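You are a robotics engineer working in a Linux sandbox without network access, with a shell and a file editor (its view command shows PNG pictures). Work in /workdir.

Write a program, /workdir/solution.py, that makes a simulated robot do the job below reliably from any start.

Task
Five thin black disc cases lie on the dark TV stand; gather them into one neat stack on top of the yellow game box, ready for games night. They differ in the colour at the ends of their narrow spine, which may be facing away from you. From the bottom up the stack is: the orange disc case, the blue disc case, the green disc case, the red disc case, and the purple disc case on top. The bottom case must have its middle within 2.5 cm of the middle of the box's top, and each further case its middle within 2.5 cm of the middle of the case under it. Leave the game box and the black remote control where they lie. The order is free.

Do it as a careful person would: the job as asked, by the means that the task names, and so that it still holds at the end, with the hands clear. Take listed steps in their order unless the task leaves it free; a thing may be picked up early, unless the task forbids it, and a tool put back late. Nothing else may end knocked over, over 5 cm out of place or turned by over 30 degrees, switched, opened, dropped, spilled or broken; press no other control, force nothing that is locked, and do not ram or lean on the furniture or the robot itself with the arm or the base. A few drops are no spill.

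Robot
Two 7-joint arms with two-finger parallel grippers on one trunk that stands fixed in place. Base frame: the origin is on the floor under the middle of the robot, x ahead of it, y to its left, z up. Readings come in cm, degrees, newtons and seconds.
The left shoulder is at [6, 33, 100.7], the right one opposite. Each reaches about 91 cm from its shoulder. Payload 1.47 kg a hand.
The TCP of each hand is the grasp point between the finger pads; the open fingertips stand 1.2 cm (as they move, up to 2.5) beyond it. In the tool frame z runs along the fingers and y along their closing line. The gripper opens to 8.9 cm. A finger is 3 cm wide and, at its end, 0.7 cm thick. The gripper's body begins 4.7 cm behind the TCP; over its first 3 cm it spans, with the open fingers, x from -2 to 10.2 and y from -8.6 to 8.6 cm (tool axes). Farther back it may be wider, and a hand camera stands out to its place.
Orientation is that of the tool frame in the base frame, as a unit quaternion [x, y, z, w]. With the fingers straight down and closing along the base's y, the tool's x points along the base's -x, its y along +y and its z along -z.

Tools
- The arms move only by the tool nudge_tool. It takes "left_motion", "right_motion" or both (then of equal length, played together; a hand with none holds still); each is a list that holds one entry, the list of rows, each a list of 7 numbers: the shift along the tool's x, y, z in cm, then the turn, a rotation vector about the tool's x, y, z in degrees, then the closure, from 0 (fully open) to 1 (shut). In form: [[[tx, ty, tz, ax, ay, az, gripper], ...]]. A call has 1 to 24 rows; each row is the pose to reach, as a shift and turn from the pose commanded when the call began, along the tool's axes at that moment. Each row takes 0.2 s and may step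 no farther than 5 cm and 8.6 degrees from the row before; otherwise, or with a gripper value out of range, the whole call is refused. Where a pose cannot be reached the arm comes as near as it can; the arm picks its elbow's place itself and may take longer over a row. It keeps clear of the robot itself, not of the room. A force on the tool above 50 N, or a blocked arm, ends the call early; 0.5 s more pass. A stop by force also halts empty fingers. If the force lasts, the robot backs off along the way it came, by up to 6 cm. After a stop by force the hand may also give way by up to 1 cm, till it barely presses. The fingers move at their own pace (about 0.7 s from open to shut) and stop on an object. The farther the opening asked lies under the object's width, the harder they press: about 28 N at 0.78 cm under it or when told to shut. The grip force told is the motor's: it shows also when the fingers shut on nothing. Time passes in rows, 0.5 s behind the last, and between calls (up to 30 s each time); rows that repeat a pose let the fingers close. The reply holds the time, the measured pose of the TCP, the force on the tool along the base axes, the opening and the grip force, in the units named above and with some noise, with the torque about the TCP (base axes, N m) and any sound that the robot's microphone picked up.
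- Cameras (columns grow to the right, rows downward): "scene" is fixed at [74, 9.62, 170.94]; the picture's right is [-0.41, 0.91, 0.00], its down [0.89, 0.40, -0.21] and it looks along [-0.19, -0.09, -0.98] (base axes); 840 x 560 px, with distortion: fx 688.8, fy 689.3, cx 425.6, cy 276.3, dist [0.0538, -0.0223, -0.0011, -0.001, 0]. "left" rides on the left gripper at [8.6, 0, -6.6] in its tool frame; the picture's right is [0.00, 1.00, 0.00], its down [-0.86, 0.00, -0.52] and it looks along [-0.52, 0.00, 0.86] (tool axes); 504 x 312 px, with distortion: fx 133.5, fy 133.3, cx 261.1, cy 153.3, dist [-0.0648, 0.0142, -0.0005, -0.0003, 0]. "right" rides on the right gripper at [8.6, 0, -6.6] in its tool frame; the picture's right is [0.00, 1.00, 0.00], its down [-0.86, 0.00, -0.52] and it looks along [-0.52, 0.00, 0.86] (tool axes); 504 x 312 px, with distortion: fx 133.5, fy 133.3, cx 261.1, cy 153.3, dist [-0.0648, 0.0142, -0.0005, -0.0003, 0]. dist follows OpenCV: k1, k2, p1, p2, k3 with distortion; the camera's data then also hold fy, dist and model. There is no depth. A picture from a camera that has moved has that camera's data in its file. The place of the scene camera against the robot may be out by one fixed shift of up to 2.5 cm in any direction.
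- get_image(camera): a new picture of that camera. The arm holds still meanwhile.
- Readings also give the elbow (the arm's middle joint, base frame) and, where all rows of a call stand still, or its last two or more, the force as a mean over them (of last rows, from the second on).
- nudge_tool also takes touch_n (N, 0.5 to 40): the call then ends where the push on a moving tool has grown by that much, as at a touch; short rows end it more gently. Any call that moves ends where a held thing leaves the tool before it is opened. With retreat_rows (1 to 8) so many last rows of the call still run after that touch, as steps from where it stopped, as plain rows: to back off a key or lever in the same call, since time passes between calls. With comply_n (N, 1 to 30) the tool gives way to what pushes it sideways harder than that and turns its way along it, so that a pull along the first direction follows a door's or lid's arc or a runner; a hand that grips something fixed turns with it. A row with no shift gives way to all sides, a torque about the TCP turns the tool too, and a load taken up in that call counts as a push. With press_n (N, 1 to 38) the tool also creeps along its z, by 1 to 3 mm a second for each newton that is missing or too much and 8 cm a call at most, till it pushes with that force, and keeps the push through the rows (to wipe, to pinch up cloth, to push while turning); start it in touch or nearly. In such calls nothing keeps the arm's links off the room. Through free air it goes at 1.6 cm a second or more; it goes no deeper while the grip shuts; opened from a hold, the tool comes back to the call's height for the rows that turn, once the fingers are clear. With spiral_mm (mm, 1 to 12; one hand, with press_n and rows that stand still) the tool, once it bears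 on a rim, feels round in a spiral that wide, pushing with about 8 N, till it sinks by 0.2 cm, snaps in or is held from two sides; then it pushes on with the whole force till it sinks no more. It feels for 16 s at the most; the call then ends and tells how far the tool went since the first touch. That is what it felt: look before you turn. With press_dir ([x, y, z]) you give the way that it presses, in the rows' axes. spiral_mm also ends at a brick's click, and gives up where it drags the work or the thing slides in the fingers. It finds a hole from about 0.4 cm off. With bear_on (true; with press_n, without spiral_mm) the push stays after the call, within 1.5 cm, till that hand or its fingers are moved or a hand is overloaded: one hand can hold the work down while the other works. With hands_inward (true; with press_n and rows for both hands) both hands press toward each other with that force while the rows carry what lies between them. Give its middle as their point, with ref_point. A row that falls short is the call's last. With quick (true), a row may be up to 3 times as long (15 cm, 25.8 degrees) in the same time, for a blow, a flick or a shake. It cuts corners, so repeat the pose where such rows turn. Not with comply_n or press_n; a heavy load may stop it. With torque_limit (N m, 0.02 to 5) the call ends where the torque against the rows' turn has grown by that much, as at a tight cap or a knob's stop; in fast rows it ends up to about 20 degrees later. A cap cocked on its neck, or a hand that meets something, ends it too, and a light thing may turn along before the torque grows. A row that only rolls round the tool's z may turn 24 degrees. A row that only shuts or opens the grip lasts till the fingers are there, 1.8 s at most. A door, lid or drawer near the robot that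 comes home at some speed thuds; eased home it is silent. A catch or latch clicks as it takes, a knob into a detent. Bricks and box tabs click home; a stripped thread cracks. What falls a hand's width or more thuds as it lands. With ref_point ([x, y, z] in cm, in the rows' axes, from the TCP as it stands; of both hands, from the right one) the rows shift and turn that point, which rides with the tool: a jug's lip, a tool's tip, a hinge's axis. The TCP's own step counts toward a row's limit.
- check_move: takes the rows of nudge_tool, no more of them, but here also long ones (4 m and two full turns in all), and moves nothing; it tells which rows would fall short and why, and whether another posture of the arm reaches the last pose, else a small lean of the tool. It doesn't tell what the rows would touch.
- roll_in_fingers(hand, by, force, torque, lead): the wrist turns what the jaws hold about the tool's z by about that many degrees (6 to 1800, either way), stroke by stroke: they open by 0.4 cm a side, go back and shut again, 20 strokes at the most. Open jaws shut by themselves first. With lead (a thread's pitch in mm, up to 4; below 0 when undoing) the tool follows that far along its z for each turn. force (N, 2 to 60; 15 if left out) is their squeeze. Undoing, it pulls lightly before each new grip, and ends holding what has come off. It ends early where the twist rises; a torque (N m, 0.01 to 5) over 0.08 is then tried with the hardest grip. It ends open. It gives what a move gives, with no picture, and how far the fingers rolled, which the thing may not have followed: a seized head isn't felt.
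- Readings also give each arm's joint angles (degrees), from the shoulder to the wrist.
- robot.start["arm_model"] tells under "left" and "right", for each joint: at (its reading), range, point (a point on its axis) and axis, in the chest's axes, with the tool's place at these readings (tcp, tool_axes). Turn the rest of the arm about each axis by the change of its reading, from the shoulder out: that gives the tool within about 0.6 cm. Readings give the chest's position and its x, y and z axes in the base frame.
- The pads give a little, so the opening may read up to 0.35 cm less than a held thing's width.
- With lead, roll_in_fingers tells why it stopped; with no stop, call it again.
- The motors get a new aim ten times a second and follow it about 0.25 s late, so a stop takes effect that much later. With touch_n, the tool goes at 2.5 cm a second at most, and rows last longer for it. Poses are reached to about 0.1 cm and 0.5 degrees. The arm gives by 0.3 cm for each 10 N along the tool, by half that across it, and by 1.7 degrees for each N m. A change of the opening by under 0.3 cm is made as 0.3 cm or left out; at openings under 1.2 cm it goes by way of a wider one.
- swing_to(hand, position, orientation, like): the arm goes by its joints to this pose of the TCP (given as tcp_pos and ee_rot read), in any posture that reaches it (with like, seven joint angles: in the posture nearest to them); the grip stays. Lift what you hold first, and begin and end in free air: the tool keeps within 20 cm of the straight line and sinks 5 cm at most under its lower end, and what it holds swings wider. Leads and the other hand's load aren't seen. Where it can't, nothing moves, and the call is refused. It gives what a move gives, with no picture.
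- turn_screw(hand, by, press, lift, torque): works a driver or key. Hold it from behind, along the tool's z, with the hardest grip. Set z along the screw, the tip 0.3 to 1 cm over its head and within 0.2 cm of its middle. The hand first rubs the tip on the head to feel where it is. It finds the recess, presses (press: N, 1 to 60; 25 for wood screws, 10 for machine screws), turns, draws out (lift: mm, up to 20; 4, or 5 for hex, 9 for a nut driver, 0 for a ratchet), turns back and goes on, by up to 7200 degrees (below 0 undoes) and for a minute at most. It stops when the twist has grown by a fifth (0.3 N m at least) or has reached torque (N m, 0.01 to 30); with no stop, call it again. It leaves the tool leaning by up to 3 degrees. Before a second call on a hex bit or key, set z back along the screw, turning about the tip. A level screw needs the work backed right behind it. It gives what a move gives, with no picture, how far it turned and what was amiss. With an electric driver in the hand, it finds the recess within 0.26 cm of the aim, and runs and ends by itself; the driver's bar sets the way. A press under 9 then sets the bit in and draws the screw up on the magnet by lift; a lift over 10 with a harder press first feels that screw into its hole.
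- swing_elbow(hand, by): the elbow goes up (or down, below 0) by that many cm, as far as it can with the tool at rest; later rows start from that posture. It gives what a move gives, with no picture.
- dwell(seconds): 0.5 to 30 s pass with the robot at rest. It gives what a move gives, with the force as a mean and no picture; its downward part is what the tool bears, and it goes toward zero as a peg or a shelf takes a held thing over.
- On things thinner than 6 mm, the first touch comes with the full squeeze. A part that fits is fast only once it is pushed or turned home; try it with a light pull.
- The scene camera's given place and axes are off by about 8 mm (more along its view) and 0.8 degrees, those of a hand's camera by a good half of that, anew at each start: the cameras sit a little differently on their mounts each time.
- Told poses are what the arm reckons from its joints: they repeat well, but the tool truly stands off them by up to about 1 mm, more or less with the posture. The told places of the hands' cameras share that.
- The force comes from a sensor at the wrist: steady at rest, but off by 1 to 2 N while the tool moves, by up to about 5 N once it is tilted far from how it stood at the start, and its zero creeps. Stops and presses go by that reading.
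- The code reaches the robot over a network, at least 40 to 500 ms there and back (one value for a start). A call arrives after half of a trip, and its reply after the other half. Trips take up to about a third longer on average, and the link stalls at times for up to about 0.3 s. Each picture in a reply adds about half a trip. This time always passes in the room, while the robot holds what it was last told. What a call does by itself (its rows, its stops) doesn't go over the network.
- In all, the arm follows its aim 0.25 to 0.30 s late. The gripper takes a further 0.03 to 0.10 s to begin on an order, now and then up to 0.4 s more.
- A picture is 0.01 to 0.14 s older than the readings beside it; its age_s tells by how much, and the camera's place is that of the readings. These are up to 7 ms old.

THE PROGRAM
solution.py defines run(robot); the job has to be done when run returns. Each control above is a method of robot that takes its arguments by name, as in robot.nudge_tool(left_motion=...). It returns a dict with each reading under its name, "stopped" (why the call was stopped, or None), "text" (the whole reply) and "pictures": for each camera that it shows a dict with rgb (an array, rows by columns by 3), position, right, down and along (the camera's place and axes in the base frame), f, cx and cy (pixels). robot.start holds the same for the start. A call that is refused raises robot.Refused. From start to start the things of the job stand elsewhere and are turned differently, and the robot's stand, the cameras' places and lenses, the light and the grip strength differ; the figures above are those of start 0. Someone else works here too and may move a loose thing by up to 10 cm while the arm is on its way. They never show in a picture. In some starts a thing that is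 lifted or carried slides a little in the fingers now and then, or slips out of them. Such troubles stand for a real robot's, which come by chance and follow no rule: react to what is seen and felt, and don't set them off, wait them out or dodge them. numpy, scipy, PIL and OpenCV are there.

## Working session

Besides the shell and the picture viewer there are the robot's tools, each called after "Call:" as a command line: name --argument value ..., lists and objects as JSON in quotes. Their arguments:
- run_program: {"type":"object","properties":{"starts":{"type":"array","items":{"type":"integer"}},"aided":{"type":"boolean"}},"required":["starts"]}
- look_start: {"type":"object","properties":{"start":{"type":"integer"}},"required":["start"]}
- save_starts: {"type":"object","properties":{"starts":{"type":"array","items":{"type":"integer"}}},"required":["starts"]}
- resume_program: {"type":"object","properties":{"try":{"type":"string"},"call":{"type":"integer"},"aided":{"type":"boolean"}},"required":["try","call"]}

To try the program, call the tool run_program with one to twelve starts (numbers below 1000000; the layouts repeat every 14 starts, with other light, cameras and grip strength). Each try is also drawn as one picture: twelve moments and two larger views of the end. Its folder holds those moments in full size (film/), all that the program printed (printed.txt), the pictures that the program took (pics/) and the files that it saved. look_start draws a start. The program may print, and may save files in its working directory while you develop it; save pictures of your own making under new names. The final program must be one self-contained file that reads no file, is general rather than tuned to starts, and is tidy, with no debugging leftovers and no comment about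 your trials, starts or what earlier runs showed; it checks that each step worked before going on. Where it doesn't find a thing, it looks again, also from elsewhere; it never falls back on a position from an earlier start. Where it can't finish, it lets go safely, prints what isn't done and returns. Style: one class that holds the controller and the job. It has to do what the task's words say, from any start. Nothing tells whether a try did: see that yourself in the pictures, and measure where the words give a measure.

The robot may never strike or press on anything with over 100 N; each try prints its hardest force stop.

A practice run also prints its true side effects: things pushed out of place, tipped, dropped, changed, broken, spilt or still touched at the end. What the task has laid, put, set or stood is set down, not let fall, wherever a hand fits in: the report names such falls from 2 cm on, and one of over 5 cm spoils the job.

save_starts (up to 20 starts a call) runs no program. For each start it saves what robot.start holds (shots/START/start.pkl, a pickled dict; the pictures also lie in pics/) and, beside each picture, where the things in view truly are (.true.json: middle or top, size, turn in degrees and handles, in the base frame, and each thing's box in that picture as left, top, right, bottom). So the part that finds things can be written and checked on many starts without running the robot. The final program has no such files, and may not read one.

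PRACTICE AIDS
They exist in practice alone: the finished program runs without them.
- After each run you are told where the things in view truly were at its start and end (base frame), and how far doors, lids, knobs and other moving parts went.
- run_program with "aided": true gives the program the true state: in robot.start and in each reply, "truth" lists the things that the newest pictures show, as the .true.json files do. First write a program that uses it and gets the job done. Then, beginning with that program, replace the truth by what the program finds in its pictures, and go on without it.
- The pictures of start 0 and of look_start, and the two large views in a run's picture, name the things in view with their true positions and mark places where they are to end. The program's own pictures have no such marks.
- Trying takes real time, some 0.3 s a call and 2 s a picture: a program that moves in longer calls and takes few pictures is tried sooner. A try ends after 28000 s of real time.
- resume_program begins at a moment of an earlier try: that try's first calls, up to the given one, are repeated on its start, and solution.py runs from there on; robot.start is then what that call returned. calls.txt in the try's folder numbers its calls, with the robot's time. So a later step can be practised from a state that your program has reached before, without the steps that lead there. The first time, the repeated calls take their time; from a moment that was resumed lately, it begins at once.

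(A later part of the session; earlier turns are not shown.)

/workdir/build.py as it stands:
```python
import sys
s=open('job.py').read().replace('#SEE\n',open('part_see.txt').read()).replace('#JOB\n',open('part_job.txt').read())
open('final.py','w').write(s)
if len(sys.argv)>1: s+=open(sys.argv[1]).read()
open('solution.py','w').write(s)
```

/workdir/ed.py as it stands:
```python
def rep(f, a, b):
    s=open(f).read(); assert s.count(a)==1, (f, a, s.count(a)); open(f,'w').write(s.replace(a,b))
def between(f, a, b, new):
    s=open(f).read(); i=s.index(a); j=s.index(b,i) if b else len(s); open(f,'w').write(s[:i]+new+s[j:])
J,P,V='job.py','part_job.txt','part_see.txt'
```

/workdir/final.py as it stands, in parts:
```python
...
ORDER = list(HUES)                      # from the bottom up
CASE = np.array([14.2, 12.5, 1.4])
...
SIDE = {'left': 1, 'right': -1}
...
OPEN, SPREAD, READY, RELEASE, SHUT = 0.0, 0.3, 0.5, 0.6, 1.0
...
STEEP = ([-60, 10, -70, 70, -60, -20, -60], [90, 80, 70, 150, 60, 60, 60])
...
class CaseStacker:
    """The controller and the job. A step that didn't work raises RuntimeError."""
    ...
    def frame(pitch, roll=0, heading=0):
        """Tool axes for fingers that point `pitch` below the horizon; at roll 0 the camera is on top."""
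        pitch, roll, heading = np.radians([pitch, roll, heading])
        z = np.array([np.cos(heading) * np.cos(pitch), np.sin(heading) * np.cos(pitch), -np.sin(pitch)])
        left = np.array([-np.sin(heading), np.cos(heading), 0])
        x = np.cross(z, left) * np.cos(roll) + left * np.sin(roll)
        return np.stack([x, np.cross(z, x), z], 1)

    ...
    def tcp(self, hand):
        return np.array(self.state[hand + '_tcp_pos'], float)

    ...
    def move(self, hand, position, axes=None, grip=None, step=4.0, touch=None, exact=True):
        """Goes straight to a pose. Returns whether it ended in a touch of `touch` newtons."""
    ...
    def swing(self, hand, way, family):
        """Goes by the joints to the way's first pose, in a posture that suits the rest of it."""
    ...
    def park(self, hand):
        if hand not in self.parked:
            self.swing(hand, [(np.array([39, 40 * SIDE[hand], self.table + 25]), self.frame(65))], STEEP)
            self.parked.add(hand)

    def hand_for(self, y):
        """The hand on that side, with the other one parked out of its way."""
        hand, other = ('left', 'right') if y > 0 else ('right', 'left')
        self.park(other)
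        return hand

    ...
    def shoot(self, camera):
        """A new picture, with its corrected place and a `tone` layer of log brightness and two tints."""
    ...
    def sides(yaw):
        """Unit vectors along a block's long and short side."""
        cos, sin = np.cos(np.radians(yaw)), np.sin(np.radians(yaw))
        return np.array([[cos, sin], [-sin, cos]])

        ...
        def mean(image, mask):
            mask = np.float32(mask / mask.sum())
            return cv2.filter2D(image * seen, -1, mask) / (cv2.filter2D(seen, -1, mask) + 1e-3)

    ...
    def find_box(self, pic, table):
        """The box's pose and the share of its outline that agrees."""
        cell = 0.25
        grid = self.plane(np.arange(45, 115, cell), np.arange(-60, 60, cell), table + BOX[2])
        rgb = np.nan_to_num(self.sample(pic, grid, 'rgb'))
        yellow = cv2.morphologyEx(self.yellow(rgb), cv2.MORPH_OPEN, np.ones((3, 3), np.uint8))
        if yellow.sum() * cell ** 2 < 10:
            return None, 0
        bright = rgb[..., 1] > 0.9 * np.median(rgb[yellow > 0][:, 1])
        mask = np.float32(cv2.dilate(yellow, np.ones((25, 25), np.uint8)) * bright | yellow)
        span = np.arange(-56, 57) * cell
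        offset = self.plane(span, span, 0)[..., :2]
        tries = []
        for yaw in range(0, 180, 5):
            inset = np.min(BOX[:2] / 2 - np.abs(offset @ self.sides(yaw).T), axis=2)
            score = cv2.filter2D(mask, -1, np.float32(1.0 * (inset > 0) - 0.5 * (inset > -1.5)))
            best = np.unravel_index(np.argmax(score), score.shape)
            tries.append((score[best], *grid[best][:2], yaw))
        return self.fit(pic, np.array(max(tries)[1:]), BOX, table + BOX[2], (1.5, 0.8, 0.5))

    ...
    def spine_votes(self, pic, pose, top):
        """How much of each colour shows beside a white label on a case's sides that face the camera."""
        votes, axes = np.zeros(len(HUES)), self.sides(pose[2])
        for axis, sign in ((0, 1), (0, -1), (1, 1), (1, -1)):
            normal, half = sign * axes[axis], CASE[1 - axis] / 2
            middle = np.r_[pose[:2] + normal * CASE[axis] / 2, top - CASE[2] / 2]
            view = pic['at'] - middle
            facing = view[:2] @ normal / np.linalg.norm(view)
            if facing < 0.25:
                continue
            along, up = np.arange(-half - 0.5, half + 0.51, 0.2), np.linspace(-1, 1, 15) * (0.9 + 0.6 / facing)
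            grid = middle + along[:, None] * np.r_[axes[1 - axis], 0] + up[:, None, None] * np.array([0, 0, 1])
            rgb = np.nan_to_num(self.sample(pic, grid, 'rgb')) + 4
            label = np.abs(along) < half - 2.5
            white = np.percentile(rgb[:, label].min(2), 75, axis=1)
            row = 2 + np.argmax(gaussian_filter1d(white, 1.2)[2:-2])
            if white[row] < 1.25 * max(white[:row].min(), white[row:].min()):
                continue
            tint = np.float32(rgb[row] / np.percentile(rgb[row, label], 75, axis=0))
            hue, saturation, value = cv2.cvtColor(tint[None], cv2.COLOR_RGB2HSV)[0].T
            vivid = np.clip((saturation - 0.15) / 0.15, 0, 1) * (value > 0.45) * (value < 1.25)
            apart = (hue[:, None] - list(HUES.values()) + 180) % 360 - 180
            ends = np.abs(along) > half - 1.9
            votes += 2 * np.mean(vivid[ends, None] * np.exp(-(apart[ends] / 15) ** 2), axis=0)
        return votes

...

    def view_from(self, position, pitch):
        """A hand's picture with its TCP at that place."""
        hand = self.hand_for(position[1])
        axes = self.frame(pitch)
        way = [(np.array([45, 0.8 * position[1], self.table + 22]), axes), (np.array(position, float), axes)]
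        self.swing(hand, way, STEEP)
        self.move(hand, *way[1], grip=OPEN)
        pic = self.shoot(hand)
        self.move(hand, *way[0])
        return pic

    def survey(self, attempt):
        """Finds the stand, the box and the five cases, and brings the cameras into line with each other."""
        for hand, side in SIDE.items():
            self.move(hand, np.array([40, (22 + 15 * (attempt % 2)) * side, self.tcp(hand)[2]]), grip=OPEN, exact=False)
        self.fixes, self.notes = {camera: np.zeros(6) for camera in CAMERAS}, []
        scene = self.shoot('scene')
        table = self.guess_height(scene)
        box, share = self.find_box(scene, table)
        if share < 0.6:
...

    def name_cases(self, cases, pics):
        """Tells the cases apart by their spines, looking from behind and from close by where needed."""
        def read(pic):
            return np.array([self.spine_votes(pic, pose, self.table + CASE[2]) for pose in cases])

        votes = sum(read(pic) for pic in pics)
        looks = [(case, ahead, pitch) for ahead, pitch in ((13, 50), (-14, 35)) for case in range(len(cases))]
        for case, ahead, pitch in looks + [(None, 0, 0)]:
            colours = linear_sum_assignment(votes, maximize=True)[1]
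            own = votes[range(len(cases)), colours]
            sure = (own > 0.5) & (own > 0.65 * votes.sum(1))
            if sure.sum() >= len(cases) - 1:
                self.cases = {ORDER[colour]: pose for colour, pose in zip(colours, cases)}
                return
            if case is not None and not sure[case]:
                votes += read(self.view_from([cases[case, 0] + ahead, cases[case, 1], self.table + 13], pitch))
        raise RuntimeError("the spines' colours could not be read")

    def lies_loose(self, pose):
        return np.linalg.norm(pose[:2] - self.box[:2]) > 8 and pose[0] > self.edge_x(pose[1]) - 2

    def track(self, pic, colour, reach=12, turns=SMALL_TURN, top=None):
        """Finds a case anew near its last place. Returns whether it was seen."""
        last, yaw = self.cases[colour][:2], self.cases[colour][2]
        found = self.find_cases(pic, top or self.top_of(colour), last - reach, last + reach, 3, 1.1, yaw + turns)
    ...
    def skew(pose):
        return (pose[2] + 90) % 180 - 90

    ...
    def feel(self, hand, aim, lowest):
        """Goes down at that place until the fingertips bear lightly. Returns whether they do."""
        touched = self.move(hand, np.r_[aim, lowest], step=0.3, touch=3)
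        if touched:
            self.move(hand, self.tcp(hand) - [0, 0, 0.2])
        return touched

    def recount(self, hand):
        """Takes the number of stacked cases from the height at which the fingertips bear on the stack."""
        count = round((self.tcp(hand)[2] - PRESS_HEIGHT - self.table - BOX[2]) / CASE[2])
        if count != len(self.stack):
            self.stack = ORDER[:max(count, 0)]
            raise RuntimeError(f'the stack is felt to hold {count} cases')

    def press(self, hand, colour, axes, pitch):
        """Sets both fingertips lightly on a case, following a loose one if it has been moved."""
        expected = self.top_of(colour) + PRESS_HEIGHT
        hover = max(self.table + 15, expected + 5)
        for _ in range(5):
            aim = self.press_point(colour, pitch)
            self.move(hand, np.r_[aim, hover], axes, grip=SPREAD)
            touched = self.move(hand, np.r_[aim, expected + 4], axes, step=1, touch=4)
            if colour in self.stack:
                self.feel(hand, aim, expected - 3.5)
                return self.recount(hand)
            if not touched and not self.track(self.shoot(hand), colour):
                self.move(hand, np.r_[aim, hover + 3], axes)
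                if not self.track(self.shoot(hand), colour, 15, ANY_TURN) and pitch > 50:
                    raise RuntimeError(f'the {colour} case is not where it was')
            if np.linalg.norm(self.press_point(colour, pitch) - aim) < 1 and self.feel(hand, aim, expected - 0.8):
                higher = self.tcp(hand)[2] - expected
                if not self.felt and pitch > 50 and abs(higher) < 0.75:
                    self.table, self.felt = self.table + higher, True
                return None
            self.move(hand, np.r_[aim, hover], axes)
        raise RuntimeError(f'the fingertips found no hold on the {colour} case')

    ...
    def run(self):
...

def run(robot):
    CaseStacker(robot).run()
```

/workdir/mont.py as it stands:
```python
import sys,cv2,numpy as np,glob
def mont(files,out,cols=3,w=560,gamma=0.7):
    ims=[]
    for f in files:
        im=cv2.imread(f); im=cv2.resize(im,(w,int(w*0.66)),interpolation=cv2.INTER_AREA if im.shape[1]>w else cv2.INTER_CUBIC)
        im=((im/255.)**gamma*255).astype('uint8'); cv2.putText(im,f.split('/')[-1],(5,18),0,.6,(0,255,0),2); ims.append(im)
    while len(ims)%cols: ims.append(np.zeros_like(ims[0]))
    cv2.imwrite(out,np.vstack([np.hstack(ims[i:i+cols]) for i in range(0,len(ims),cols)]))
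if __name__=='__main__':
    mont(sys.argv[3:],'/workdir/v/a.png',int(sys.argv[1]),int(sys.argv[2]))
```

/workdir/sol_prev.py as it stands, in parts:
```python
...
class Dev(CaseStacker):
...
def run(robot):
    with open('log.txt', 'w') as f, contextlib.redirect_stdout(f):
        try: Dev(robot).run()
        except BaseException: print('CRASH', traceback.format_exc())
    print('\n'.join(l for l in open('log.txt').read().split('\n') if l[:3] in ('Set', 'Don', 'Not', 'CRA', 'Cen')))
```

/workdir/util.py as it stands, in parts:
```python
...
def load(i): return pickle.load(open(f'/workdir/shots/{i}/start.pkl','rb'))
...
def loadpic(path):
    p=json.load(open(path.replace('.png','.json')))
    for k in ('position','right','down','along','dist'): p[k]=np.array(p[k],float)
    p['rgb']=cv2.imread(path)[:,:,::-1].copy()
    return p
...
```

```bash
cd /workdir && python3 - <<'E'
s=open('dev.txt').read()
i=s.index('def run(robot):')
hook='''
def Turn(robot):
    a=Dev(robot); a.survey(0)
    which=ORDER if a.box[0]<77 else ['blue','green','red']
    for c in which:
        p=a.cases[c]; h=a.hand_for(p[1]); z=a.table+1.4+2.3
        ax=lambda r:a.frame(90,0,r)
        way=[(np.r_[48,p[1]*.8,a.table+20],ax(-90)),(np.r_[p[:2],z+8],ax(-90)),(np.r_[p[:2],z],ax(-90)),(np.r_[p[:2],z],ax(0)),(np.r_[p[:2],z],ax(90))]
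        a.swing(h,way,([-60,-30,-70,70,-60,-20,-170],[90,80,70,150,60,90,170]))
        a.move(h,*way[1],grip=0.1); a.move(h,np.r_[p[:2],z+3],step=1)
        a.track(a.shoot(h),c); p=a.cases[c]; a.move(h,np.r_[p[:2],z+3],step=1)
        a.feel(h,p[:2],z-1.2); a.move(h,a.tcp(h)-[0,0,.15])
        for r in (0,90): a.move(h,a.tcp(h),ax(r),step=1.5,exact=False)
        a.move(h,a.tcp(h)+[0,0,15],exact=False); a.move(h,np.r_[46,p[1]*.8,a.table+21],exact=False); a.park(h)
        print('Hook turned',c)
    for h in SIDE: a.swing(h,[(np.array([50,23*SIDE[h],91.]),Rot.from_quat([0,1,0,0]).as_matrix())],([-60,-30,-70,70,-60,-20,-170],[90,80,70,150,60,90,170]))
    b=Dev(robot); b.state=a.state; b.grip=a.grip; return b
'''
open('turn.txt','w').write(s[:i]+hook+s[i:].replace('Dev(robot).run()','Turn(robot).run()'))
E
python3 build.py turn.txt && python3 -c "import solution"
```

```text
(no output)
```

Call:
run_program --starts '[11,14,16,23]' --aided true

```text
start 11: the program ran to its end; ended at 733 s after 394 calls; force stops 0; side effects: none; picture: runs/018_start11/film.png
truly, at the start (base frame, cm): disc case middle [58.0, -3.3, 68.3], turned 90.0 degrees; board game box middle [74.3, -0.3, 70.1], turned -93.0 degrees; disc case middle [58.0, 15.7, 68.3], turned 90.0 degrees; disc case middle [58.0, -22.3, 68.3], turned 90.0 degrees; disc case middle [58.0, -40.3, 68.3], turned -90.0 degrees; disc case middle [58.0, 33.7, 68.3], turned 90.0 degrees; remote control middle [82.0, -30.0, 68.5], turned -90.0 degrees
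truly, at the end (base frame, cm): disc case middle [74.7, -0.1, 73.3], turned 128.0 degrees; board game box middle [74.6, -0.3, 70.1], turned -93.0 degrees; disc case middle [74.7, 0.0, 74.7], turned 86.0 degrees; disc case middle [74.6, -0.1, 76.1], turned 86.0 degrees; disc case middle [74.7, -0.1, 77.5], turned 87.0 degrees; disc case middle [74.7, -0.2, 78.9], turned 87.0 degrees
truly, parts that move: router front aerial turns from 0 (shut) to 75 (open) degrees: 0 at the start, 0 to 0 on the way, 0 at the end; backup battery power button slides from 0 (shut) to 3 (open) mm: -0 at the start, -0 to -0 on the way, -0 at the end; router power button slides from 0 (shut) to 3 (open) mm: -0 at the start, -0 to -0 on the way, -0 at the end; router pairing button slides from 0 (shut) to 3 (open) mm: -0 at the start, -0 to -0 on the way, -0 at the end; backup battery test button slides from 0 (shut) to 3 (open) mm: -0 at the start, -0 to -0 on the way, -0 at the end
Chk right [48.05 -2.76 87.32] [7.7, 17.3, 30.0, 113.8, -10.9, 51.6, 133.5] right hand would fall short: row 4 (row 4: joint 7 at its end (1 is at the shoulder); short by 0.0 cm and 86.0 degrees; another posture of the arm rea
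Chk right [48.02 -2.74 87.31] [30.3, 15.2, 5.8, 114.0, -1.9, 50.8, 127.2] right hand would fall short: row 4 (row 4: joint 7 at its end (1 is at the shoulder); short by 0.0 cm and 86.0 degrees; another posture of the arm rea
Chk right [48.01 -2.77 87.27] [53.7, 16.0, -19.2, 114.0, 6.9, 51.1, 120.9] right hand would fall short: row 4 (row 4: joint 7 at its end (1 is at the shoulder); short by 0.1 cm and 86.0 degrees; another posture of the arm rea
Chk right [48.   -2.77 87.26] [8.0, 17.0, 29.7, 114.3, -10.8, 51.1, 133.5] right hand would fall short: row 4 (row 4: joint 7 at its end (1 is at the shoulder); short by 0.0 cm and 86.0 degrees; another posture of the arm rea
Hook turned orange
Hook turned blue
Hook turned green
Hook turned red
Hook turned purple
Done: all five cases are stacked on the box.

start 14: the program ran to its end; ended at 668 s after 376 calls; force stops 0; side effects: none; picture: runs/018_start14/film.png
truly, at the start (base frame, cm): disc case middle [63.0, 1.7, 68.3], turned 90.0 degrees; board game box middle [84.0, 3.5, 70.1], turned 117.0 degrees; disc case middle [63.0, 20.7, 68.3], turned 90.0 degrees; disc case middle [63.0, -17.3, 68.3], turned 90.0 degrees; disc case middle [63.0, -35.3, 68.3], turned -90.0 degrees; disc case middle [63.0, 38.7, 68.3], turned 90.0 degrees; remote control middle [87.0, -25.0, 68.5], turned -90.0 degrees
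truly, at the end (base frame, cm): disc case middle [63.0, 1.7, 68.3], turned 90.0 degrees; board game box middle [84.0, 3.5, 70.1], turned 117.0 degrees; disc case middle [63.2, 20.5, 68.3], turned -30.0 degrees; disc case middle [61.6, -16.9, 68.3], turned -32.0 degrees; disc case middle [68.1, -33.6, 68.3], turned 41.0 degrees; disc case middle [63.0, 38.7, 68.3], turned 90.0 degrees
Hook turned blue
Hook turned green
Hook turned red
Setback: the spines' colours could not be read.
Setback: the spines' colours could not be read.
Setback: the spines' colours could not be read.
Setback: the spines' colours could not be read.
Setback: the spines' colours could not be read.
Not done: not stacked are orange, blue, green, red, purple.

start 16: the program ran to its end; ended at 580 s after 343 calls; force stops 0; side effects: none; picture: runs/018_start16/film.png
truly, at the start (base frame, cm): disc case middle [58.0, 1.7, 68.3], turned 90.0 degrees; board game box middle [75.6, 3.4, 70.1], turned 68.0 degrees; disc case middle [58.0, 20.7, 68.3], turned 90.0 degrees; disc case middle [58.0, -17.3, 68.3], turned 90.0 degrees; disc case middle [58.0, -35.3, 68.3], turned -90.0 degrees; disc case middle [58.0, 38.7, 68.3], turned 90.0 degrees
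truly, at the end (base frame, cm): disc case middle [75.6, 3.1, 73.3], turned 134.0 degrees; board game box middle [75.6, 3.4, 70.1], turned 68.0 degrees; disc case middle [75.6, 3.1, 74.7], turned 149.0 degrees; disc case middle [75.7, 3.1, 76.1], turned 161.0 degrees; disc case middle [75.8, 3.3, 77.5], turned 164.0 degrees; disc case middle [75.6, 3.2, 78.9], turned 164.0 degrees
truly, parts that move: router front aerial turns from 0 (shut) to 75 (open) degrees: 0 at the start, 0 to 0 on the way, 0 at the end; backup battery power button slides from 0 (shut) to 3 (open) mm: -0 at the start, -0 to -0 on the way, -0 at the end; backup battery test button slides from 0 (shut) to 3 (open) mm: -0 at the start, -0 to -0 on the way, -0 at the end
Hook turned orange
Chk left [47.92 16.61 87.51] [36.6, 3.4, -15.4, 129.2, 1.2, 47.4, -69.7] left hand would fall short: row 4 (row 4: joint 7 at its end (1 is at the shoulder); short by 0.2 cm and 38.0 degrees; another posture of the arm reac
Chk left [47.95 16.59 87.53] [8.7, 3.4, 12.8, 129.2, -1.2, 47.4, -67.9] left hand would fall short: row 4 (row 4: joint 7 at its end (1 is at the shoulder); short by 0.0 cm and 38.0 degrees; another posture of the arm reac
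Chk left [47.96 16.59 87.52] [-8.7, 3.9, 30.4, 129.1, -2.8, 47.5, -66.7] left hand would fall short: row 4 (row 4: joint 7 at its end (1 is at the shoulder); short by 0.0 cm and 38.0 degrees; another posture of the arm reac
Chk left [48.02 16.62 87.62] [32.6, 3.4, -11.4, 129.0, 0.9, 47.5, -69.5] left hand would fall short: row 4 (row 4: joint 7 at its end (1 is at the shoulder); short by 0.0 cm and 38.0 degrees; another posture of the arm reac
Hook turned blue
Hook turned green
Chk right [ 48.03 -28.07  87.57] [-39.7, -2.4, 46.1, 135.0, 2.6, 46.4, 94.7] right hand would fall short: row 4 (row 4: joint 7 at its end (1 is at the shoulder); short by 0.0 cm and 46.0 degrees; another posture of the arm rea
Chk right [ 48.06 -28.07  87.57] [-85.1, 20.5, 94.2, 133.4, -26.3, 51.5, 116.8] right hand would fall short: row 4 (row 4: joint 7 at its end (1 is at the shoulder); short by 0.0 cm and 46.0 degrees; another posture of the arm rea
Hook turned red
Hook turned purple
Done: all five cases are stacked on the box.

start 23: the program ran to its end; ended at 581 s after 297 calls; force stops 0; side effects: none; picture: runs/018_start23/film.png
truly, at the start (base frame, cm): disc case middle [58.0, -3.3, 68.3], turned 90.0 degrees; board game box middle [79.6, 1.1, 70.1], turned -76.0 degrees; disc case middle [58.0, 15.7, 68.3], turned 90.0 degrees; disc case middle [58.0, -22.3, 68.3], turned 90.0 degrees; disc case middle [58.0, -40.3, 68.3], turned -90.0 degrees; disc case middle [58.0, 33.7, 68.3], turned 90.0 degrees
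truly, at the end (base frame, cm): disc case middle [80.0, 1.0, 73.3], turned -166.0 degrees; board game box middle [79.6, 1.1, 70.1], turned -76.0 degrees; disc case middle [79.9, 1.0, 74.7], turned -170.0 degrees; disc case middle [80.1, 1.0, 76.1], turned -168.0 degrees; disc case middle [80.1, 1.0, 77.5], turned -166.0 degrees; disc case middle [80.0, 1.1, 78.9], turned -166.0 degrees
truly, parts that move: router front aerial turns from 0 (shut) to 75 (open) degrees: 0 at the start, 0 to 0 on the way, 0 at the end; router power button slides from 0 (shut) to 3 (open) mm: -0 at the start, -0 to -0 on the way, -0 at the end; router pairing button slides from 0 (shut) to 3 (open) mm: -0 at the start, -0 to -0 on the way, -0 at the end; backup battery power button slides from 0 (shut) to 3 (open) mm: -0 at the start, -0 to -0 on the way, -0 at the end; backup battery test button slides from 0 (shut) to 3 (open) mm: -0 at the start, -0 to -0 on the way, -0 at the end
Chk left [48.03 12.59 87.25] [28.8, 6.5, -3.0, 125.7, 0.5, 47.7, -64.5] left hand would fall short: row 4 (row 4: joint 7 at its end (1 is at the shoulder); short by 0.0 cm and 33.0 degrees; another posture of the arm reac
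Hook turned blue
Hook turned green
Chk right [ 47.99 -32.02  87.21] [-40.7, -2.4, 42.0, 135.9, 2.0, 45.7, 89.9] right hand would fall short: row 4 (row 4: joint 7 at its end (1 is at the shoulder); short by 0.2 cm and 43.0 degrees; another posture of the arm rea
Chk right [ 47.97 -32.01  87.25] [-90.7, 23.6, 94.8, 134.2, -30.7, 52.1, 114.7] right hand would fall short: row 4 (row 4: joint 7 at its end (1 is at the shoulder); short by 0.1 cm and 43.0 degrees; another posture of the arm rea
Hook turned red
Done: all five cases are stacked on the box.
```

```bash
cd /workdir && grep -n "" runs/018_start14/log.txt | sed -n '/Hook turned red/,$p' | head -75 | cut -c1-190
```

```text
104:Hook turned red
105:  swing left [49.94 22.95 90.96] [110.3, -44.8, -84.1, 122.9, -47.9, 71.1, -131.8]
106:  swing right [ 50.01 -23.01  91.04] [-70.8, 40.2, 94.9, 123.5, -44.0, 67.8, -134.3]
107:  142 l [40.   22.02 91.01] e0.06 [0.0, 0.2, -0.2] gap 8.87  
108:  144 r [ 39.92 -22.07  91.06] e0.11 [-0.2, -0.3, 0.1] gap 8.87  
109:    box (array([ 86.69,   2.09, 117.57]), np.float64(0.5277777777777778))
110:    box (array([ 86.67,   2.22, 117.54]), np.float64(0.5833333333333334))
111:    box (array([ 86.64,   2.36, 117.58]), np.float64(0.5833333333333334))
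112:    box (array([ 84.51,   6.44, 117.57]), np.float64(0.5555555555555556))
113:    box (array([ 86.58,   2.63, 117.67]), np.float64(0.5))
114:    box (array([ 86.57,   2.77, 117.6 ]), np.float64(0.5))
115:    box (array([ 86.54,   2.91, 117.68]), np.float64(0.5))
116:    box (array([ 86.52,   3.05, 117.63]), np.float64(0.5))
117:    box (array([ 86.5 ,   3.19, 117.68]), np.float64(0.5))
118:    box (array([ 86.1 ,   4.78, 119.54]), np.float64(0.4722222222222222))
119:    box (array([ 86.81,   3.66, 117.64]), np.float64(0.5))
120:    box (array([ 86.54,   3.72, 117.63]), np.float64(0.75))
121:    box (array([ 86.47,   3.74, 117.67]), np.float64(1.0))
122:    box (array([ 86.35,   3.86, 117.71]), np.float64(0.75))
123:    box (array([ 86.31,   3.98, 117.51]), np.float64(0.6944444444444444))
124:    box (array([ 85.97,   3.96, 117.61]), np.float64(0.4722222222222222))
125:    box (array([ 86.35,   4.3 , 117.56]), np.float64(0.4722222222222222))
126:    box (array([ 86.01,   4.26, 114.9 ]), np.float64(0.3888888888888889))
127:    box (array([ 85.36,   4.08, 117.6 ]), np.float64(0.4722222222222222))
128:    box (array([ 85.16,   4.13, 117.71]), np.float64(0.4722222222222222))
129:    box (array([ 84.97,   4.18, 117.78]), np.float64(0.4444444444444444))
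130:    box (array([ 84.8 ,   4.24, 117.56]), np.float64(0.4166666666666667))
131:    box (array([ 84.6 ,   4.28, 117.61]), np.float64(0.4166666666666667))
132:    box (array([ 86.47,   3.74, 117.67]), np.float64(1.0))
133:    find scene 1.14+0.83[65.5 38.7  0.3] 1.12+1.00[65.6  1.9  0.3] 1.08+1.00[ 70.9 -33.  -35.3] 1.04+1.00[ 64.4 -16.5 -40.4] 1.03+0.94[ 66.   20.6 -33.5] 0.60+0.42[ 41.5  54.  -80.9]
134:  152 l [48.45 20.17 88.44] e0.08 [-0.1, 0.3, 0.3] gap 8.87  
135:  153 r [ 48.35 -17.79  88.47] e0.09 [-0.2, 0.1, -0.2] gap 8.87  
136:  swing right [ 39.03 -39.99  93.04] [-77.1, -23.3, 42.0, 142.1, -134.1, -43.2, 114.1]
137:  swing left [44.94 15.31 90.01] [86.7, -25.8, -59.3, 147.7, -61.5, 37.7, 73.4]
138:  166 l [61.53 19.28 90.48] e0.16 [0.0, 0.2, -0.1] gap 8.87  
139:  167 l [44.91 15.29 89.9 ] e0.15 [0.3, 0.3, 0.2] gap 8.87  
140:    find left 0.90+0.69[ 63.1  20.2 -33.7] 0.89+0.72[63.   2.   1.8] 0.87+0.75[62.8 37.9  0.2]
141:  swing left [38.96 40.   93.06] [93.3, 28.4, -131.7, 143.4, -127.6, -47.5, 107.6]
142:  swing right [ 44.94 -13.49  90.02] [-72.6, 42.9, 108.5, 143.9, -75.0, 56.0, 83.1]
143:  175 r [ 61.53 -16.79  90.56] e0.13 [0.1, 0.0, 0.5] gap 8.87  
144:  177 r [ 44.94 -13.48  89.97] e0.07 [0.0, 0.0, 0.2] gap 8.87  
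145:    find right 0.98+0.94[ 68.5 -33.4 -34.1] 0.96+0.69[ 61.9 -16.7 -39.8] 0.93+0.72[63.2  2.   0.7]
146:    share 0.9722222222222222
147:    share 0.75
148:    share 0.9166666666666666
149:    share 0.9722222222222222
150:    share 0.7777777777777778
151:    share 0.8611111111111112
152:    share 0.9444444444444444
153:    share 0.9166666666666666
154:    share 0.6666666666666666
155:    share 0.4166666666666667
156:table 67.70953712427591 edge [-0.   55.08] box [ 83.82   3.59 117.66] {'scene': array([-0.23, -1.71,  0.6 ,  0.41, -0.33,  0.12]), 'left': array([-0.27,  0.06, -0.47,  0.09, -0.11,  0.21
157:[[ 62.95   1.81   0.3 ]
158: [ 68.11 -33.39 -35.11]
159: [ 61.63 -16.76 -40.28]
160: [ 63.2   20.51 -33.7 ]
161: [ 62.89  38.6   -0.02]]
162:[[3.01 0.   0.   0.14 0.  ]
163: [0.   0.   0.   0.   0.  ]
164: [0.   0.   0.   0.   0.  ]
165: [0.   0.   0.   0.   0.  ]
166: [0.   0.   0.   0.   1.31]]
167:  swing right [ 44.96 -26.73  89.74] [-113.6, 47.3, 116.7, 161.8, -100.7, 38.3, 81.8]
168:  183 r [ 81.1  -33.29  80.54] e0.20 [-0.2, 0.0, 0.2] gap 8.87  
169:  186 r [ 44.96 -26.88  89.66] e0.18 [-0.1, 0.3, 0.4] gap 8.87  
170:  swing right [ 45.02 -13.35  89.75] [-74.0, 43.4, 110.3, 151.3, -96.6, 56.9, 100.9]
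171:  190 r [ 74.61 -16.61  80.79] e0.17 [0.1, 0.4, 0.7] gap 8.87  
172:  192 r [ 45.04 -13.49  89.59] e0.15 [0.2, 0.4, 0.4] gap 8.87  
173:  swing right [ 38.96 -40.05  92.8 ] [-75.0, -22.7, 40.6, 142.4, -135.2, -41.9, 115.2]
174:  swing left [44.98 16.4  89.67] [131.9, 14.8, -88.6, 140.0, 128.9, -17.4, -86.6]
175:  203 l [76.21 20.43 80.79] e0.12 [0.3, -0.2, 0.4] gap 8.87  
176:  206 l [44.88 16.56 89.39] e0.37 [0.2, 0.8, -0.2] gap 8.87  
177:  swing left [38.94 40.03 92.71] [67.6, -43.7, -55.1, 144.8, 123.1, -49.9, -132.6]
178:  swing right [ 44.98 -26.66  89.71] [68.7, -56.5, -69.9, 168.5, -131.1, 47.6, 99.3]
```

```bash
cd /workdir && python3 - <<'E'
from ed import *
between(P,"    def view_from","    def survey",'''    def view_from(self, position, pitch, heading=0):
        """A hand's picture with its TCP at that place, or as near to it as the arm gets."""
        hand = self.hand_for(position[1])
        way = [(np.array([45, 0.8 * position[1], self.table + 22]), self.frame(pitch)),
               (np.array(position, float), self.frame(pitch, heading=heading))]
        self.swing(hand, way, STEEP)
        self.move(hand, *way[1], grip=OPEN, exact=False)
        pic = self.shoot(hand)
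        self.move(hand, *way[0], exact=False)
        return pic

''')
between(P,"    def name_cases","    def lies_loose",'''    def name_cases(self, cases, pics):
        """Tells the cases apart by their spines, looking at both ends of any that stays unclear."""
        def read(pic):
            return np.array([self.spine_votes(pic, pose, self.table + CASE[2]) for pose in cases])

        def judge():
            colours = linear_sum_assignment(votes, maximize=True)[1]
            own = votes[range(len(cases)), colours]
            return colours, (own <= 0.5) | (own <= 0.65 * votes.sum(1))

        votes = sum(read(pic) for pic in pics)
        colours, unclear = judge()
        for ahead, pitch in ((15, 50), (-16, 35), (18, 55)):
            for case, pose in enumerate(cases):
                if unclear[case] and unclear.sum() > 1:
                    spot = pose[:2] + ahead * self.sides(self.skew(pose))[0]
                    spot = [max(spot[0], 41), np.clip(spot[1], -48, 48), self.table + 13]
                    votes += read(self.view_from(spot, pitch, np.clip(self.skew(pose), -45, 45)))
                    colours, unclear = judge()
        if unclear.sum() > 1:
            raise RuntimeError("the spines' colours could not be read")
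        self.cases = {ORDER[colour]: pose for colour, pose in zip(colours, cases)}

''')
rep(P,'''                self.feel(hand, aim, expected - 3.5)
                return self.recount(hand)
''','''                self.feel(hand, aim, expected - 3.5)
                self.recount(hand)
                return
''')
rep(P,"                return None\n            self.move(hand, np.r_[aim, hover], axes)","                return\n            self.move(hand, np.r_[aim, hover], axes)")
E
python3 build.py turn.txt && python3 -c "import solution" && awk 'length>120' final.py | wc -l && wc -l final.py && awk 'length>120{print FNR": "length}' final.py | tr '\n' ' '
```

```text
4
949 final.py
168: 122 510: 121 569: 125 642: 121 
```

Call:
run_program --starts '[14,24]' --aided true

```text
start 14: the program ran to its end; ended at 536 s after 319 calls; force stops 0; side effects: none; picture: runs/019_start14/film.png
truly, at the start (base frame, cm): disc case middle [63.0, 1.7, 68.3], turned 90.0 degrees; board game box middle [84.0, 3.5, 70.1], turned 117.0 degrees; disc case middle [63.0, 20.7, 68.3], turned 90.0 degrees; disc case middle [63.0, -17.3, 68.3], turned 90.0 degrees; disc case middle [63.0, -35.3, 68.3], turned -90.0 degrees; disc case middle [63.0, 38.7, 68.3], turned 90.0 degrees; remote control middle [87.0, -25.0, 68.5], turned -90.0 degrees
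truly, at the end (base frame, cm): disc case middle [83.9, 3.6, 73.3], turned 10.0 degrees; board game box middle [84.0, 3.5, 70.1], turned 117.0 degrees; disc case middle [83.9, 3.6, 74.7], turned -4.0 degrees; disc case middle [83.8, 3.8, 76.1], turned 20.0 degrees; disc case middle [83.9, 3.6, 77.5], turned 36.0 degrees; disc case middle [83.7, 3.6, 78.9], turned 36.0 degrees
truly, parts that move: router front aerial turns from 0 (shut) to 75 (open) degrees: 0 at the start, 0 to 0 on the way, 0 at the end; router rear aerial turns from 0 (shut) to 75 (open) degrees: 0 at the start, 0 to 0 on the way, 0 at the end; power strip switch slides from 0 (shut) to 12 (open) mm: 12 at the start, 12 to 12 on the way, 12 at the end; backup battery power button slides from 0 (shut) to 3 (open) mm: -0 at the start, -0 to -0 on the way, -0 at the end; backup battery test button slides from 0 (shut) to 3 (open) mm: -0 at the start, -0 to -0 on the way, -0 at the end; router power button slides from 0 (shut) to 3 (open) mm: -0 at the start, -0 to -0 on the way, -0 at the end
Hook turned blue
Hook turned green
Hook turned red
Done: all five cases are stacked on the box.

start 24: the program ran to its end; ended at 657 s after 388 calls; force stops 0; side effects: none; picture: runs/019_start24/film.png
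truly, at the start (base frame, cm): disc case middle [63.0, 6.7, 68.3], turned 90.0 degrees; board game box middle [81.7, 11.2, 70.1], turned 74.0 degrees; disc case middle [63.0, 25.7, 68.3], turned 90.0 degrees; disc case middle [63.0, -12.3, 68.3], turned 90.0 degrees; disc case middle [63.0, -30.3, 68.3], turned -90.0 degrees; disc case middle [63.0, 43.7, 68.3], turned 90.0 degrees; remote control middle [87.0, -20.0, 68.5], turned -90.0 degrees
truly, at the end (base frame, cm): disc case middle [81.8, 11.0, 73.3], turned -169.0 degrees; board game box middle [81.7, 11.2, 70.1], turned 74.0 degrees; disc case middle [81.9, 11.1, 74.7], turned -104.0 degrees; disc case middle [81.9, 11.2, 76.1], turned -104.0 degrees; disc case middle [81.9, 11.3, 77.5], turned -104.0 degrees; disc case middle [81.8, 11.0, 78.9], turned -105.0 degrees
truly, parts that move: router front aerial turns from 0 (shut) to 75 (open) degrees: 0 at the start, 0 to 0 on the way, 0 at the end; power strip switch slides from 0 (shut) to 12 (open) mm: 12 at the start, 12 to 12 on the way, 12 at the end; backup battery power button slides from 0 (shut) to 3 (open) mm: -0 at the start, -0 to -0 on the way, -0 at the end; backup battery test button slides from 0 (shut) to 3 (open) mm: -0 at the start, -0 to -0 on the way, -0 at the end
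Chk left [48.02 20.52 87.63] [-68.4, 30.3, 90.1, 129.7, -37.5, 56.4, -45.7] left hand would fall short: row 4 (row 4: joint 7 at its end (1 is at the shoulder); short by 0.0 cm and 47.0 degrees; another posture of the arm reac
Chk left [47.99 20.59 87.74] [-25.9, 1.5, 42.5, 131.6, -1.2, 47.5, -72.7] left hand would fall short: row 4 (row 4: joint 7 at its end (1 is at the shoulder); short by 0.0 cm and 46.0 degrees; another posture of the arm reac
Chk left [48.02 20.59 87.77] [-65.6, 55.2, 95.8, 126.6, -58.1, 74.3, -31.9] left hand would fall short: row 4 (row 4: joint 7 at its end (1 is at the shoulder); short by 0.0 cm and 46.0 degrees; another posture of the arm reac
Hook turned blue
Hook turned green
Hook turned red
Setback: the spines' colours could not be read.
Done: all five cases are stacked on the box.
```

```bash
cd /workdir && grep -n "" runs/019_start24/log.txt | sed -n '/Hook turned red/,/Setback/p' | grep -v "box (\|share\|swing" | cut -c1-170 | tail -42; ls runs/019_start24/pics/*.png | xargs -n1 basename | head -42 | tr '\n' ' '
```

```text
109:Hook turned red
112:  148 l [40.01 22.11 90.92] e0.13 [0.0, 0.0, -0.4] gap 8.88  
113:  149 r [ 40.01 -22.05  91.02] e0.05 [0.1, 0.1, 0.0] gap 8.88  
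138:    find scene 1.10+0.83[63.2  7.4  0.4] 1.09+1.00[ 64.1 -11.3 -16.4] 1.07+0.97[ 63.5 -29.  -15.3] 1.02+0.94[ 62.8  25.2 -11.2] 1.02+0.86[63.2 44.1  0.4] 0.48+0.17[ 8
139:  158 l [46.76 22.48 88.58] e0.17 [-0.1, 0.1, -0.2] gap 8.88  
140:  160 r [ 46.79 -15.28  88.51] e0.12 [-0.2, 0.2, -0.1] gap 8.88  
143:  173 l [59.8  21.69 90.62] e0.05 [-0.1, 0.2, 0.1] gap 8.88  
144:  175 l [44.99 17.3  90.04] e0.06 [0.6, -0.2, 0.3] gap 8.88  
145:    find left 0.99+1.00[63.3  6.6  0.7] 0.98+0.89[ 62.9  24.4 -11. ] 0.96+0.86[63.2 43.1 -0.4]
148:  183 r [ 59.78 -14.41  90.56] e0.07 [-0.1, 0.6, 0.4] gap 8.88  
149:  184 r [ 44.97 -11.46  90.02] e0.09 [0.3, 0.5, 0.1] gap 8.88  
150:    find right 0.88+0.94[ 63.8 -12.4 -17. ] 0.88+0.81[ 63.  -29.9 -16.2] 0.84+0.94[63.2  5.9 -1.1]
161:table 67.65325899737562 edge [-0.   55.19] box [81.69 11.09 73.83] {'scene': array([-0.49, -0.2 ,  0.41,  0.06,  0.01,  0.25]), 'left': array([-0.12,  0.19,  0.29,  0
162:[[ 63.82 -12.13 -16.71]
163: [ 63.16 -29.93 -15.43]
164: [ 62.7   24.55 -11.23]
165: [ 63.07   6.64   0.16]
166: [ 63.16  43.46  -0.28]]
167:[[0.   0.   0.   0.   0.  ]
168: [0.   0.   0.   0.   0.  ]
169: [0.   0.   0.   0.   0.  ]
170: [2.94 0.   0.   0.09 0.  ]
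171: [0.   0.   0.   0.   1.27]]
173:  190 r [ 78.16 -16.41  80.71] e0.07 [-0.1, 0.4, 0.9] gap 8.88  
174:  193 r [ 44.93 -13.29  89.6 ] e0.16 [0.4, 0.1, 0.2] gap 8.88  
176:  199 r [ 77.64 -33.84  80.49] e0.18 [0.5, 0.2, 1.2] gap 8.88  
177:  202 r [ 44.92 -27.01  89.63] e0.15 [0.6, 0.4, 0.3] gap 8.88  
180:  209 l [77.53 21.83 80.61] e0.24 [0.3, 0.1, -0.4] gap 8.88  
181:  212 l [44.88 17.14 89.73] e0.21 [0.2, -0.1, -0.1] gap 8.88  
184:  218 r [48.48 -7.52 80.68] e0.03 [0.3, 0.4, 0.9] gap 8.88  
185:  219 r [45.09 -6.11 89.56] e0.16 [0.5, 0.4, 0.4] gap 8.88  
188:  227 l [46.94 27.69 80.59] e0.10 [-0.2, -0.3, 0.2] gap 8.88  
189:  229 l [45.01 22.21 89.72] e0.10 [0.7, -0.4, 0.0] gap 8.88  
192:  238 r [ 81.05 -17.3   80.54] e0.11 [0.3, 0.1, 0.3] gap 8.88  
193:  241 r [ 44.98 -13.9   89.56] e0.11 [0.4, 0.4, 0.3] gap 8.88  
196:  250 l [80.36 21.16 80.51] e0.19 [0.3, 0.3, 0.3] gap 8.88  
197:  252 l [44.94 16.76 89.65] e0.09 [0.4, -0.3, 0.3] gap 8.88  
198:Setback: the spines' colours could not be read.
000_left.png 000_right.png 000_scene.png 003_scene.png 006_left.png 008_right.png 015_left.png 022_right.png 038_left.png 057_right.png 076_right.png 094_scene.png 097_left.png 099_right.png 105_left.png 112_right.png 117_right.png 123_right.png 130_left.png 137_right.png 146_left.png 153_right.png 160_left.png 168_scene.png 170_left.png 172_right.png 178_left.png 184_right.png 190_right.png 195_right.png 202_left.png 208_left.png 213_left.png 220_right.png 226_left.png 229_scene.png 234_left.png 241_left.png 248_scene.png 249_left.png 255_scene.png 257_scene.png xargs: basename: terminated by signal 13
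```

```bash
cd /workdir && python3 mont.py 3 504 runs/019_start24/pics/{117_right,123_right,130_left,153_right,160_left,202_left}.png
```

```text
(no output)
```

View /workdir/v/a.png

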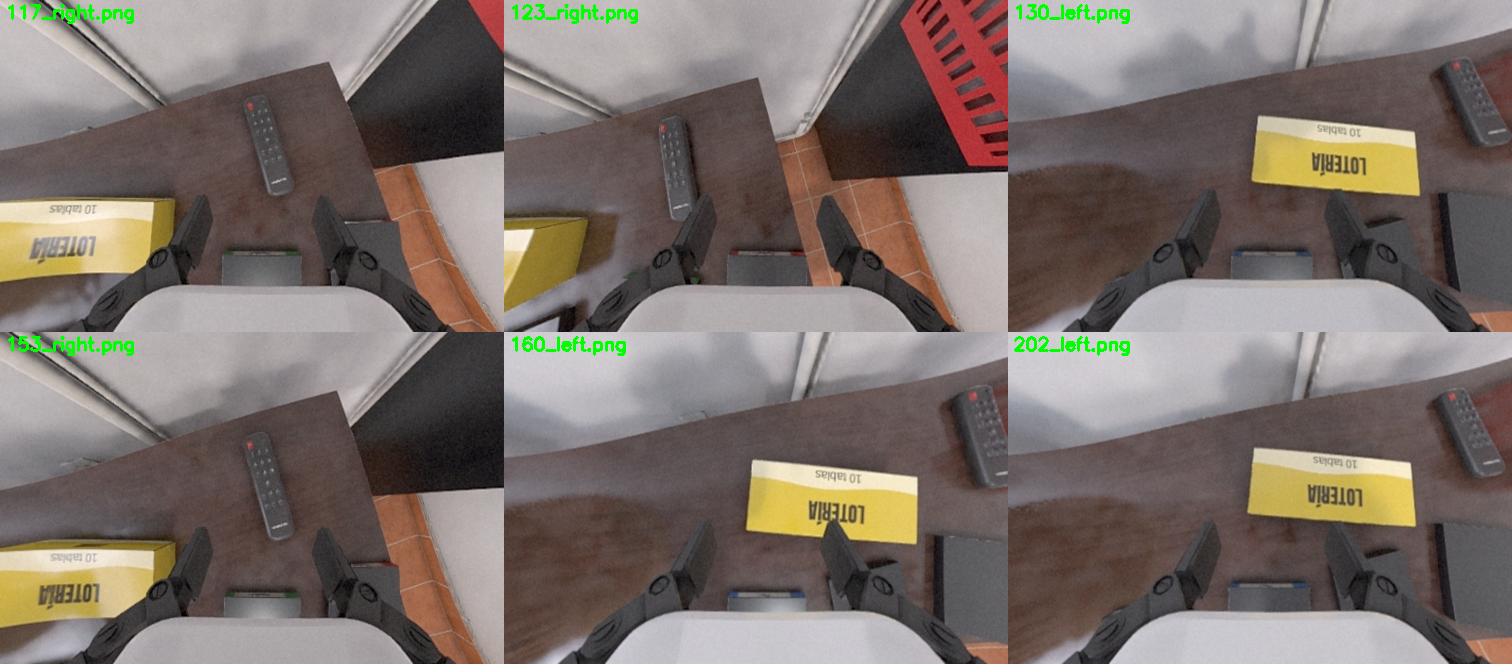

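```bash
cd /workdir && cp final.py old_final.py && python3 - <<'E'
from ed import *
rep(V,'''            row = 2 + np.argmax(gaussian_filter1d(white, 1.2)[2:-2])
            if white[row] < 1.25 * max(white[:row].min(), white[row:].min()):
                continue
''','''            beside = np.maximum(np.minimum.accumulate(white), np.minimum.accumulate(white[::-1])[::-1])
            row = 2 + np.argmax(gaussian_filter1d(white / beside, 1.2)[2:-2])
            if white[row] < 1.2 * beside[row]:
                continue
''')
E
python3 build.py && cat > t7.py <<'E'
from util import *; import glob,re,final,old_final
np.set_printoptions(precision=2,suppress=True,linewidth=200)
class R:
    start=load(0)
    def get_image(s,camera): return {'pictures':{camera:loadpic(s.f)}}
def parse(d,k):
    t=open(d+'/log.txt').read(); m=list(re.finditer(r'\ntable ([\d.]+) edge .*?(\{.*\})\n(\[\[.*\n.*\n.*\n.*\n.*\]\])',t))[k]
    return float(m[1]), eval(m[2],{'array':np.array}), np.array(re.findall(r'-?[\d.]+',m[3]),float).reshape(5,3)
def run(d,k,lo,hi,show):
    table,fixes,cases=parse(d,k); r=R(); S=final.CaseStacker(r); O=old_final.CaseStacker(r); S.fixes=fixes
    col=np.array([3,2,0,1,4])[np.argsort(np.argsort(cases[:,1]))]; out=np.zeros((2,5,5))
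    for f in sorted(glob.glob(d+'/pics/*t.png')):
        n=int(f.split('/')[-1][:3])
        if lo<=n<=hi:
            r.f=f; p=S.shoot(f[:-4].split('_')[-1])
            out+=[[X.spine_votes(p,c,table+1.4) for c in cases] for X in (O,S)]
    own=out[:,range(5),col]; bad=out.sum(2)-own
    if show: print(d[5:],'old',own[0],bad[0].max().round(2),'new',own[1],bad[1].max().round(2))
    return own,bad
run('runs/019_start24',1,95,131,1); run('runs/019_start24',1,95,161,1); run('runs/019_start14',1,90,131,1)
for s in (11,16,23): run(f'runs/018_start{s}',1,90 if s==23 else 125,135 if s==23 else 175,1)
o=np.array([run(d,0,1,23,0) for d in sorted(glob.glob('runs/01[0137]_*')) if d!='runs/013_start11'])
print(o.shape,'min own',o[:,0].min((0,2)),'2nd lowest',np.sort(o[:,0],2)[...,1].min(0),'max bad',o[:,1].max((0,2)),'max bad share',(o[:,1]/(o[:,0]+o[:,1]+1e-3)).max((0,2)))
E
python3 t7.py
```

```text
019_start24 old [0.   1.32 0.   2.94 1.27] 0.09 new [0.98 1.32 1.21 2.94 1.27] 0.09
019_start24 old [0.   1.81 0.   5.91 2.52] 0.22 new [0.98 1.77 2.57 5.86 2.52] 0.21
019_start14 old [0.   0.07 1.22 0.   1.27] 0.07 new [0.   1.07 1.22 0.   1.27] 0.07
018_start11 old [1.   1.03 1.13 0.   0.  ] 0.08 new [1.08 1.03 1.13 0.07 0.  ] 0.68
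018_start16 old [1.01 1.06 1.76 0.   0.44] 0.13 new [1.1  1.06 1.76 0.62 1.49] 0.45
018_start23 old [3.2  1.33 1.52 0.   1.29] 0.08 new [3.2  1.33 1.52 0.   1.29] 0.08
(28, 2, 2, 5) min own [0.   0.59] 2nd lowest [0.86 0.93] max bad [0.15 0.15] max bad share [0.05 0.05]
```

```bash
cd /workdir && cat > t8.py <<'E'
exec(open('t7.py').read().split('def run(')[0])
for d in ('runs/018_start11','runs/018_start16'):
    table,fixes,cases=parse(d,1); r=R(); S=final.CaseStacker(r); S.fixes=fixes
    col=np.array([3,2,0,1,4])[np.argsort(np.argsort(cases[:,1]))]; print(d,col,cases[:,2], [f[-13:-10] for f in sorted(glob.glob(d+'/pics/*scene.png'))][:5])
    for f in sorted(glob.glob(d+'/pics/*t.png')):
        if 125<=int(f.split('/')[-1][:3])<=175:
            r.f=f; p=S.shoot(f[:-4].split('_')[-1]); v=np.array([S.spine_votes(p,c,table+1.4) for c in cases])
            for i in range(5):
                if v[i].sum()-v[i,col[i]]>0.12: print(f[-13:],p['at'],cases[i],col[i],v[i])
E
python3 t8.py
```

```text
runs/018_start11 [3 2 4 0 1] [-15.02 -20.28 -11.29 -53.83 -15.34] ['000', '003', '128', '180', '255']
/130_left.png [31.75 17.5  94.98] [ 57.72  33.   -11.29] 4 [0.58 0.   0.   0.07 0.  ]
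runs/018_start16 [2 3 1 0 4] [-10.12 -13.78 -11.39 -32.87 -12.42] ['000', '003', '130', '179', '198']
152_right.png [ 73.89 -17.71  91.22] [ 58.08   2.12 -32.87] 0 [0.62 0.35 0.   0.1  0.01]
/165_left.png [73.77 21.18 91.05] [ 58.36  39.1  -12.42] 4 [0.07 0.   0.   0.06 0.44]
```

```bash
cd /workdir && cp final.py old_final.py && python3 - <<'E'
from ed import *
rep(V,'''            ends = np.abs(along) > half - 1.9
            votes += 2 * np.mean(vivid[ends, None] * np.exp(-(apart[ends] / 15) ** 2), axis=0)
''','''            match = vivid[:, None] * np.exp(-(apart / 15) ** 2)
            votes += 2 * np.sqrt(match[along < 1.9 - half].mean(0) * match[along > half - 1.9].mean(0))
''')
rep(V,'"""How much of each colour shows beside a white label on a case\'s sides that face the camera."""','"""How much of each colour shows at both ends of a white label on the sides that face the camera."""')
E
python3 build.py && python3 t7.py; python3 t8.py; sed -n '168p;510p;569p;642p' final.py
```

```text
019_start24 old [0.98 1.32 1.21 2.94 1.27] 0.09 new [0.98 1.32 1.21 2.92 1.  ] 0.09
019_start24 old [0.98 1.77 2.57 5.86 2.52] 0.21 new [0.98 1.32 2.57 5.79 2.17] 0.2
019_start14 old [0.   1.07 1.22 0.   1.27] 0.07 new [0.   0.94 1.2  0.   1.25] 0.04
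018_start11 old [1.08 1.03 1.13 0.07 0.  ] 0.68 new [1.08 0.59 1.11 0.   0.  ] 0.09
018_start16 old [1.1  1.06 1.76 0.62 1.49] 0.45 new [0.86 1.05 1.09 0.31 1.01] 0.08
018_start23 old [3.2  1.33 1.52 0.   1.29] 0.08 new [3.17 1.32 1.07 0.   1.25] 0.08
(28, 2, 2, 5) min own [0.59 0.41] 2nd lowest [0.93 0.64] max bad [0.15 0.14] max bad share [0.05 0.04]
runs/018_start11 [3 2 4 0 1] [-15.02 -20.28 -11.29 -53.83 -15.34] ['000', '003', '128', '180', '255']
runs/018_start16 [2 3 1 0 4] [-10.12 -13.78 -11.39 -32.87 -12.42] ['000', '003', '130', '179', '198']
        target = {'position': np.array(position, float).tolist(), 'orientation': Rot.from_matrix(axes).as_quat().tolist()}
            above.append(pic)
            others = [pose[:2] for name, pose in self.cases.items() if name != colour]
                places = np.vstack([np.linspace(a, b, 20 // len(legs)) for a, b in legs])
```

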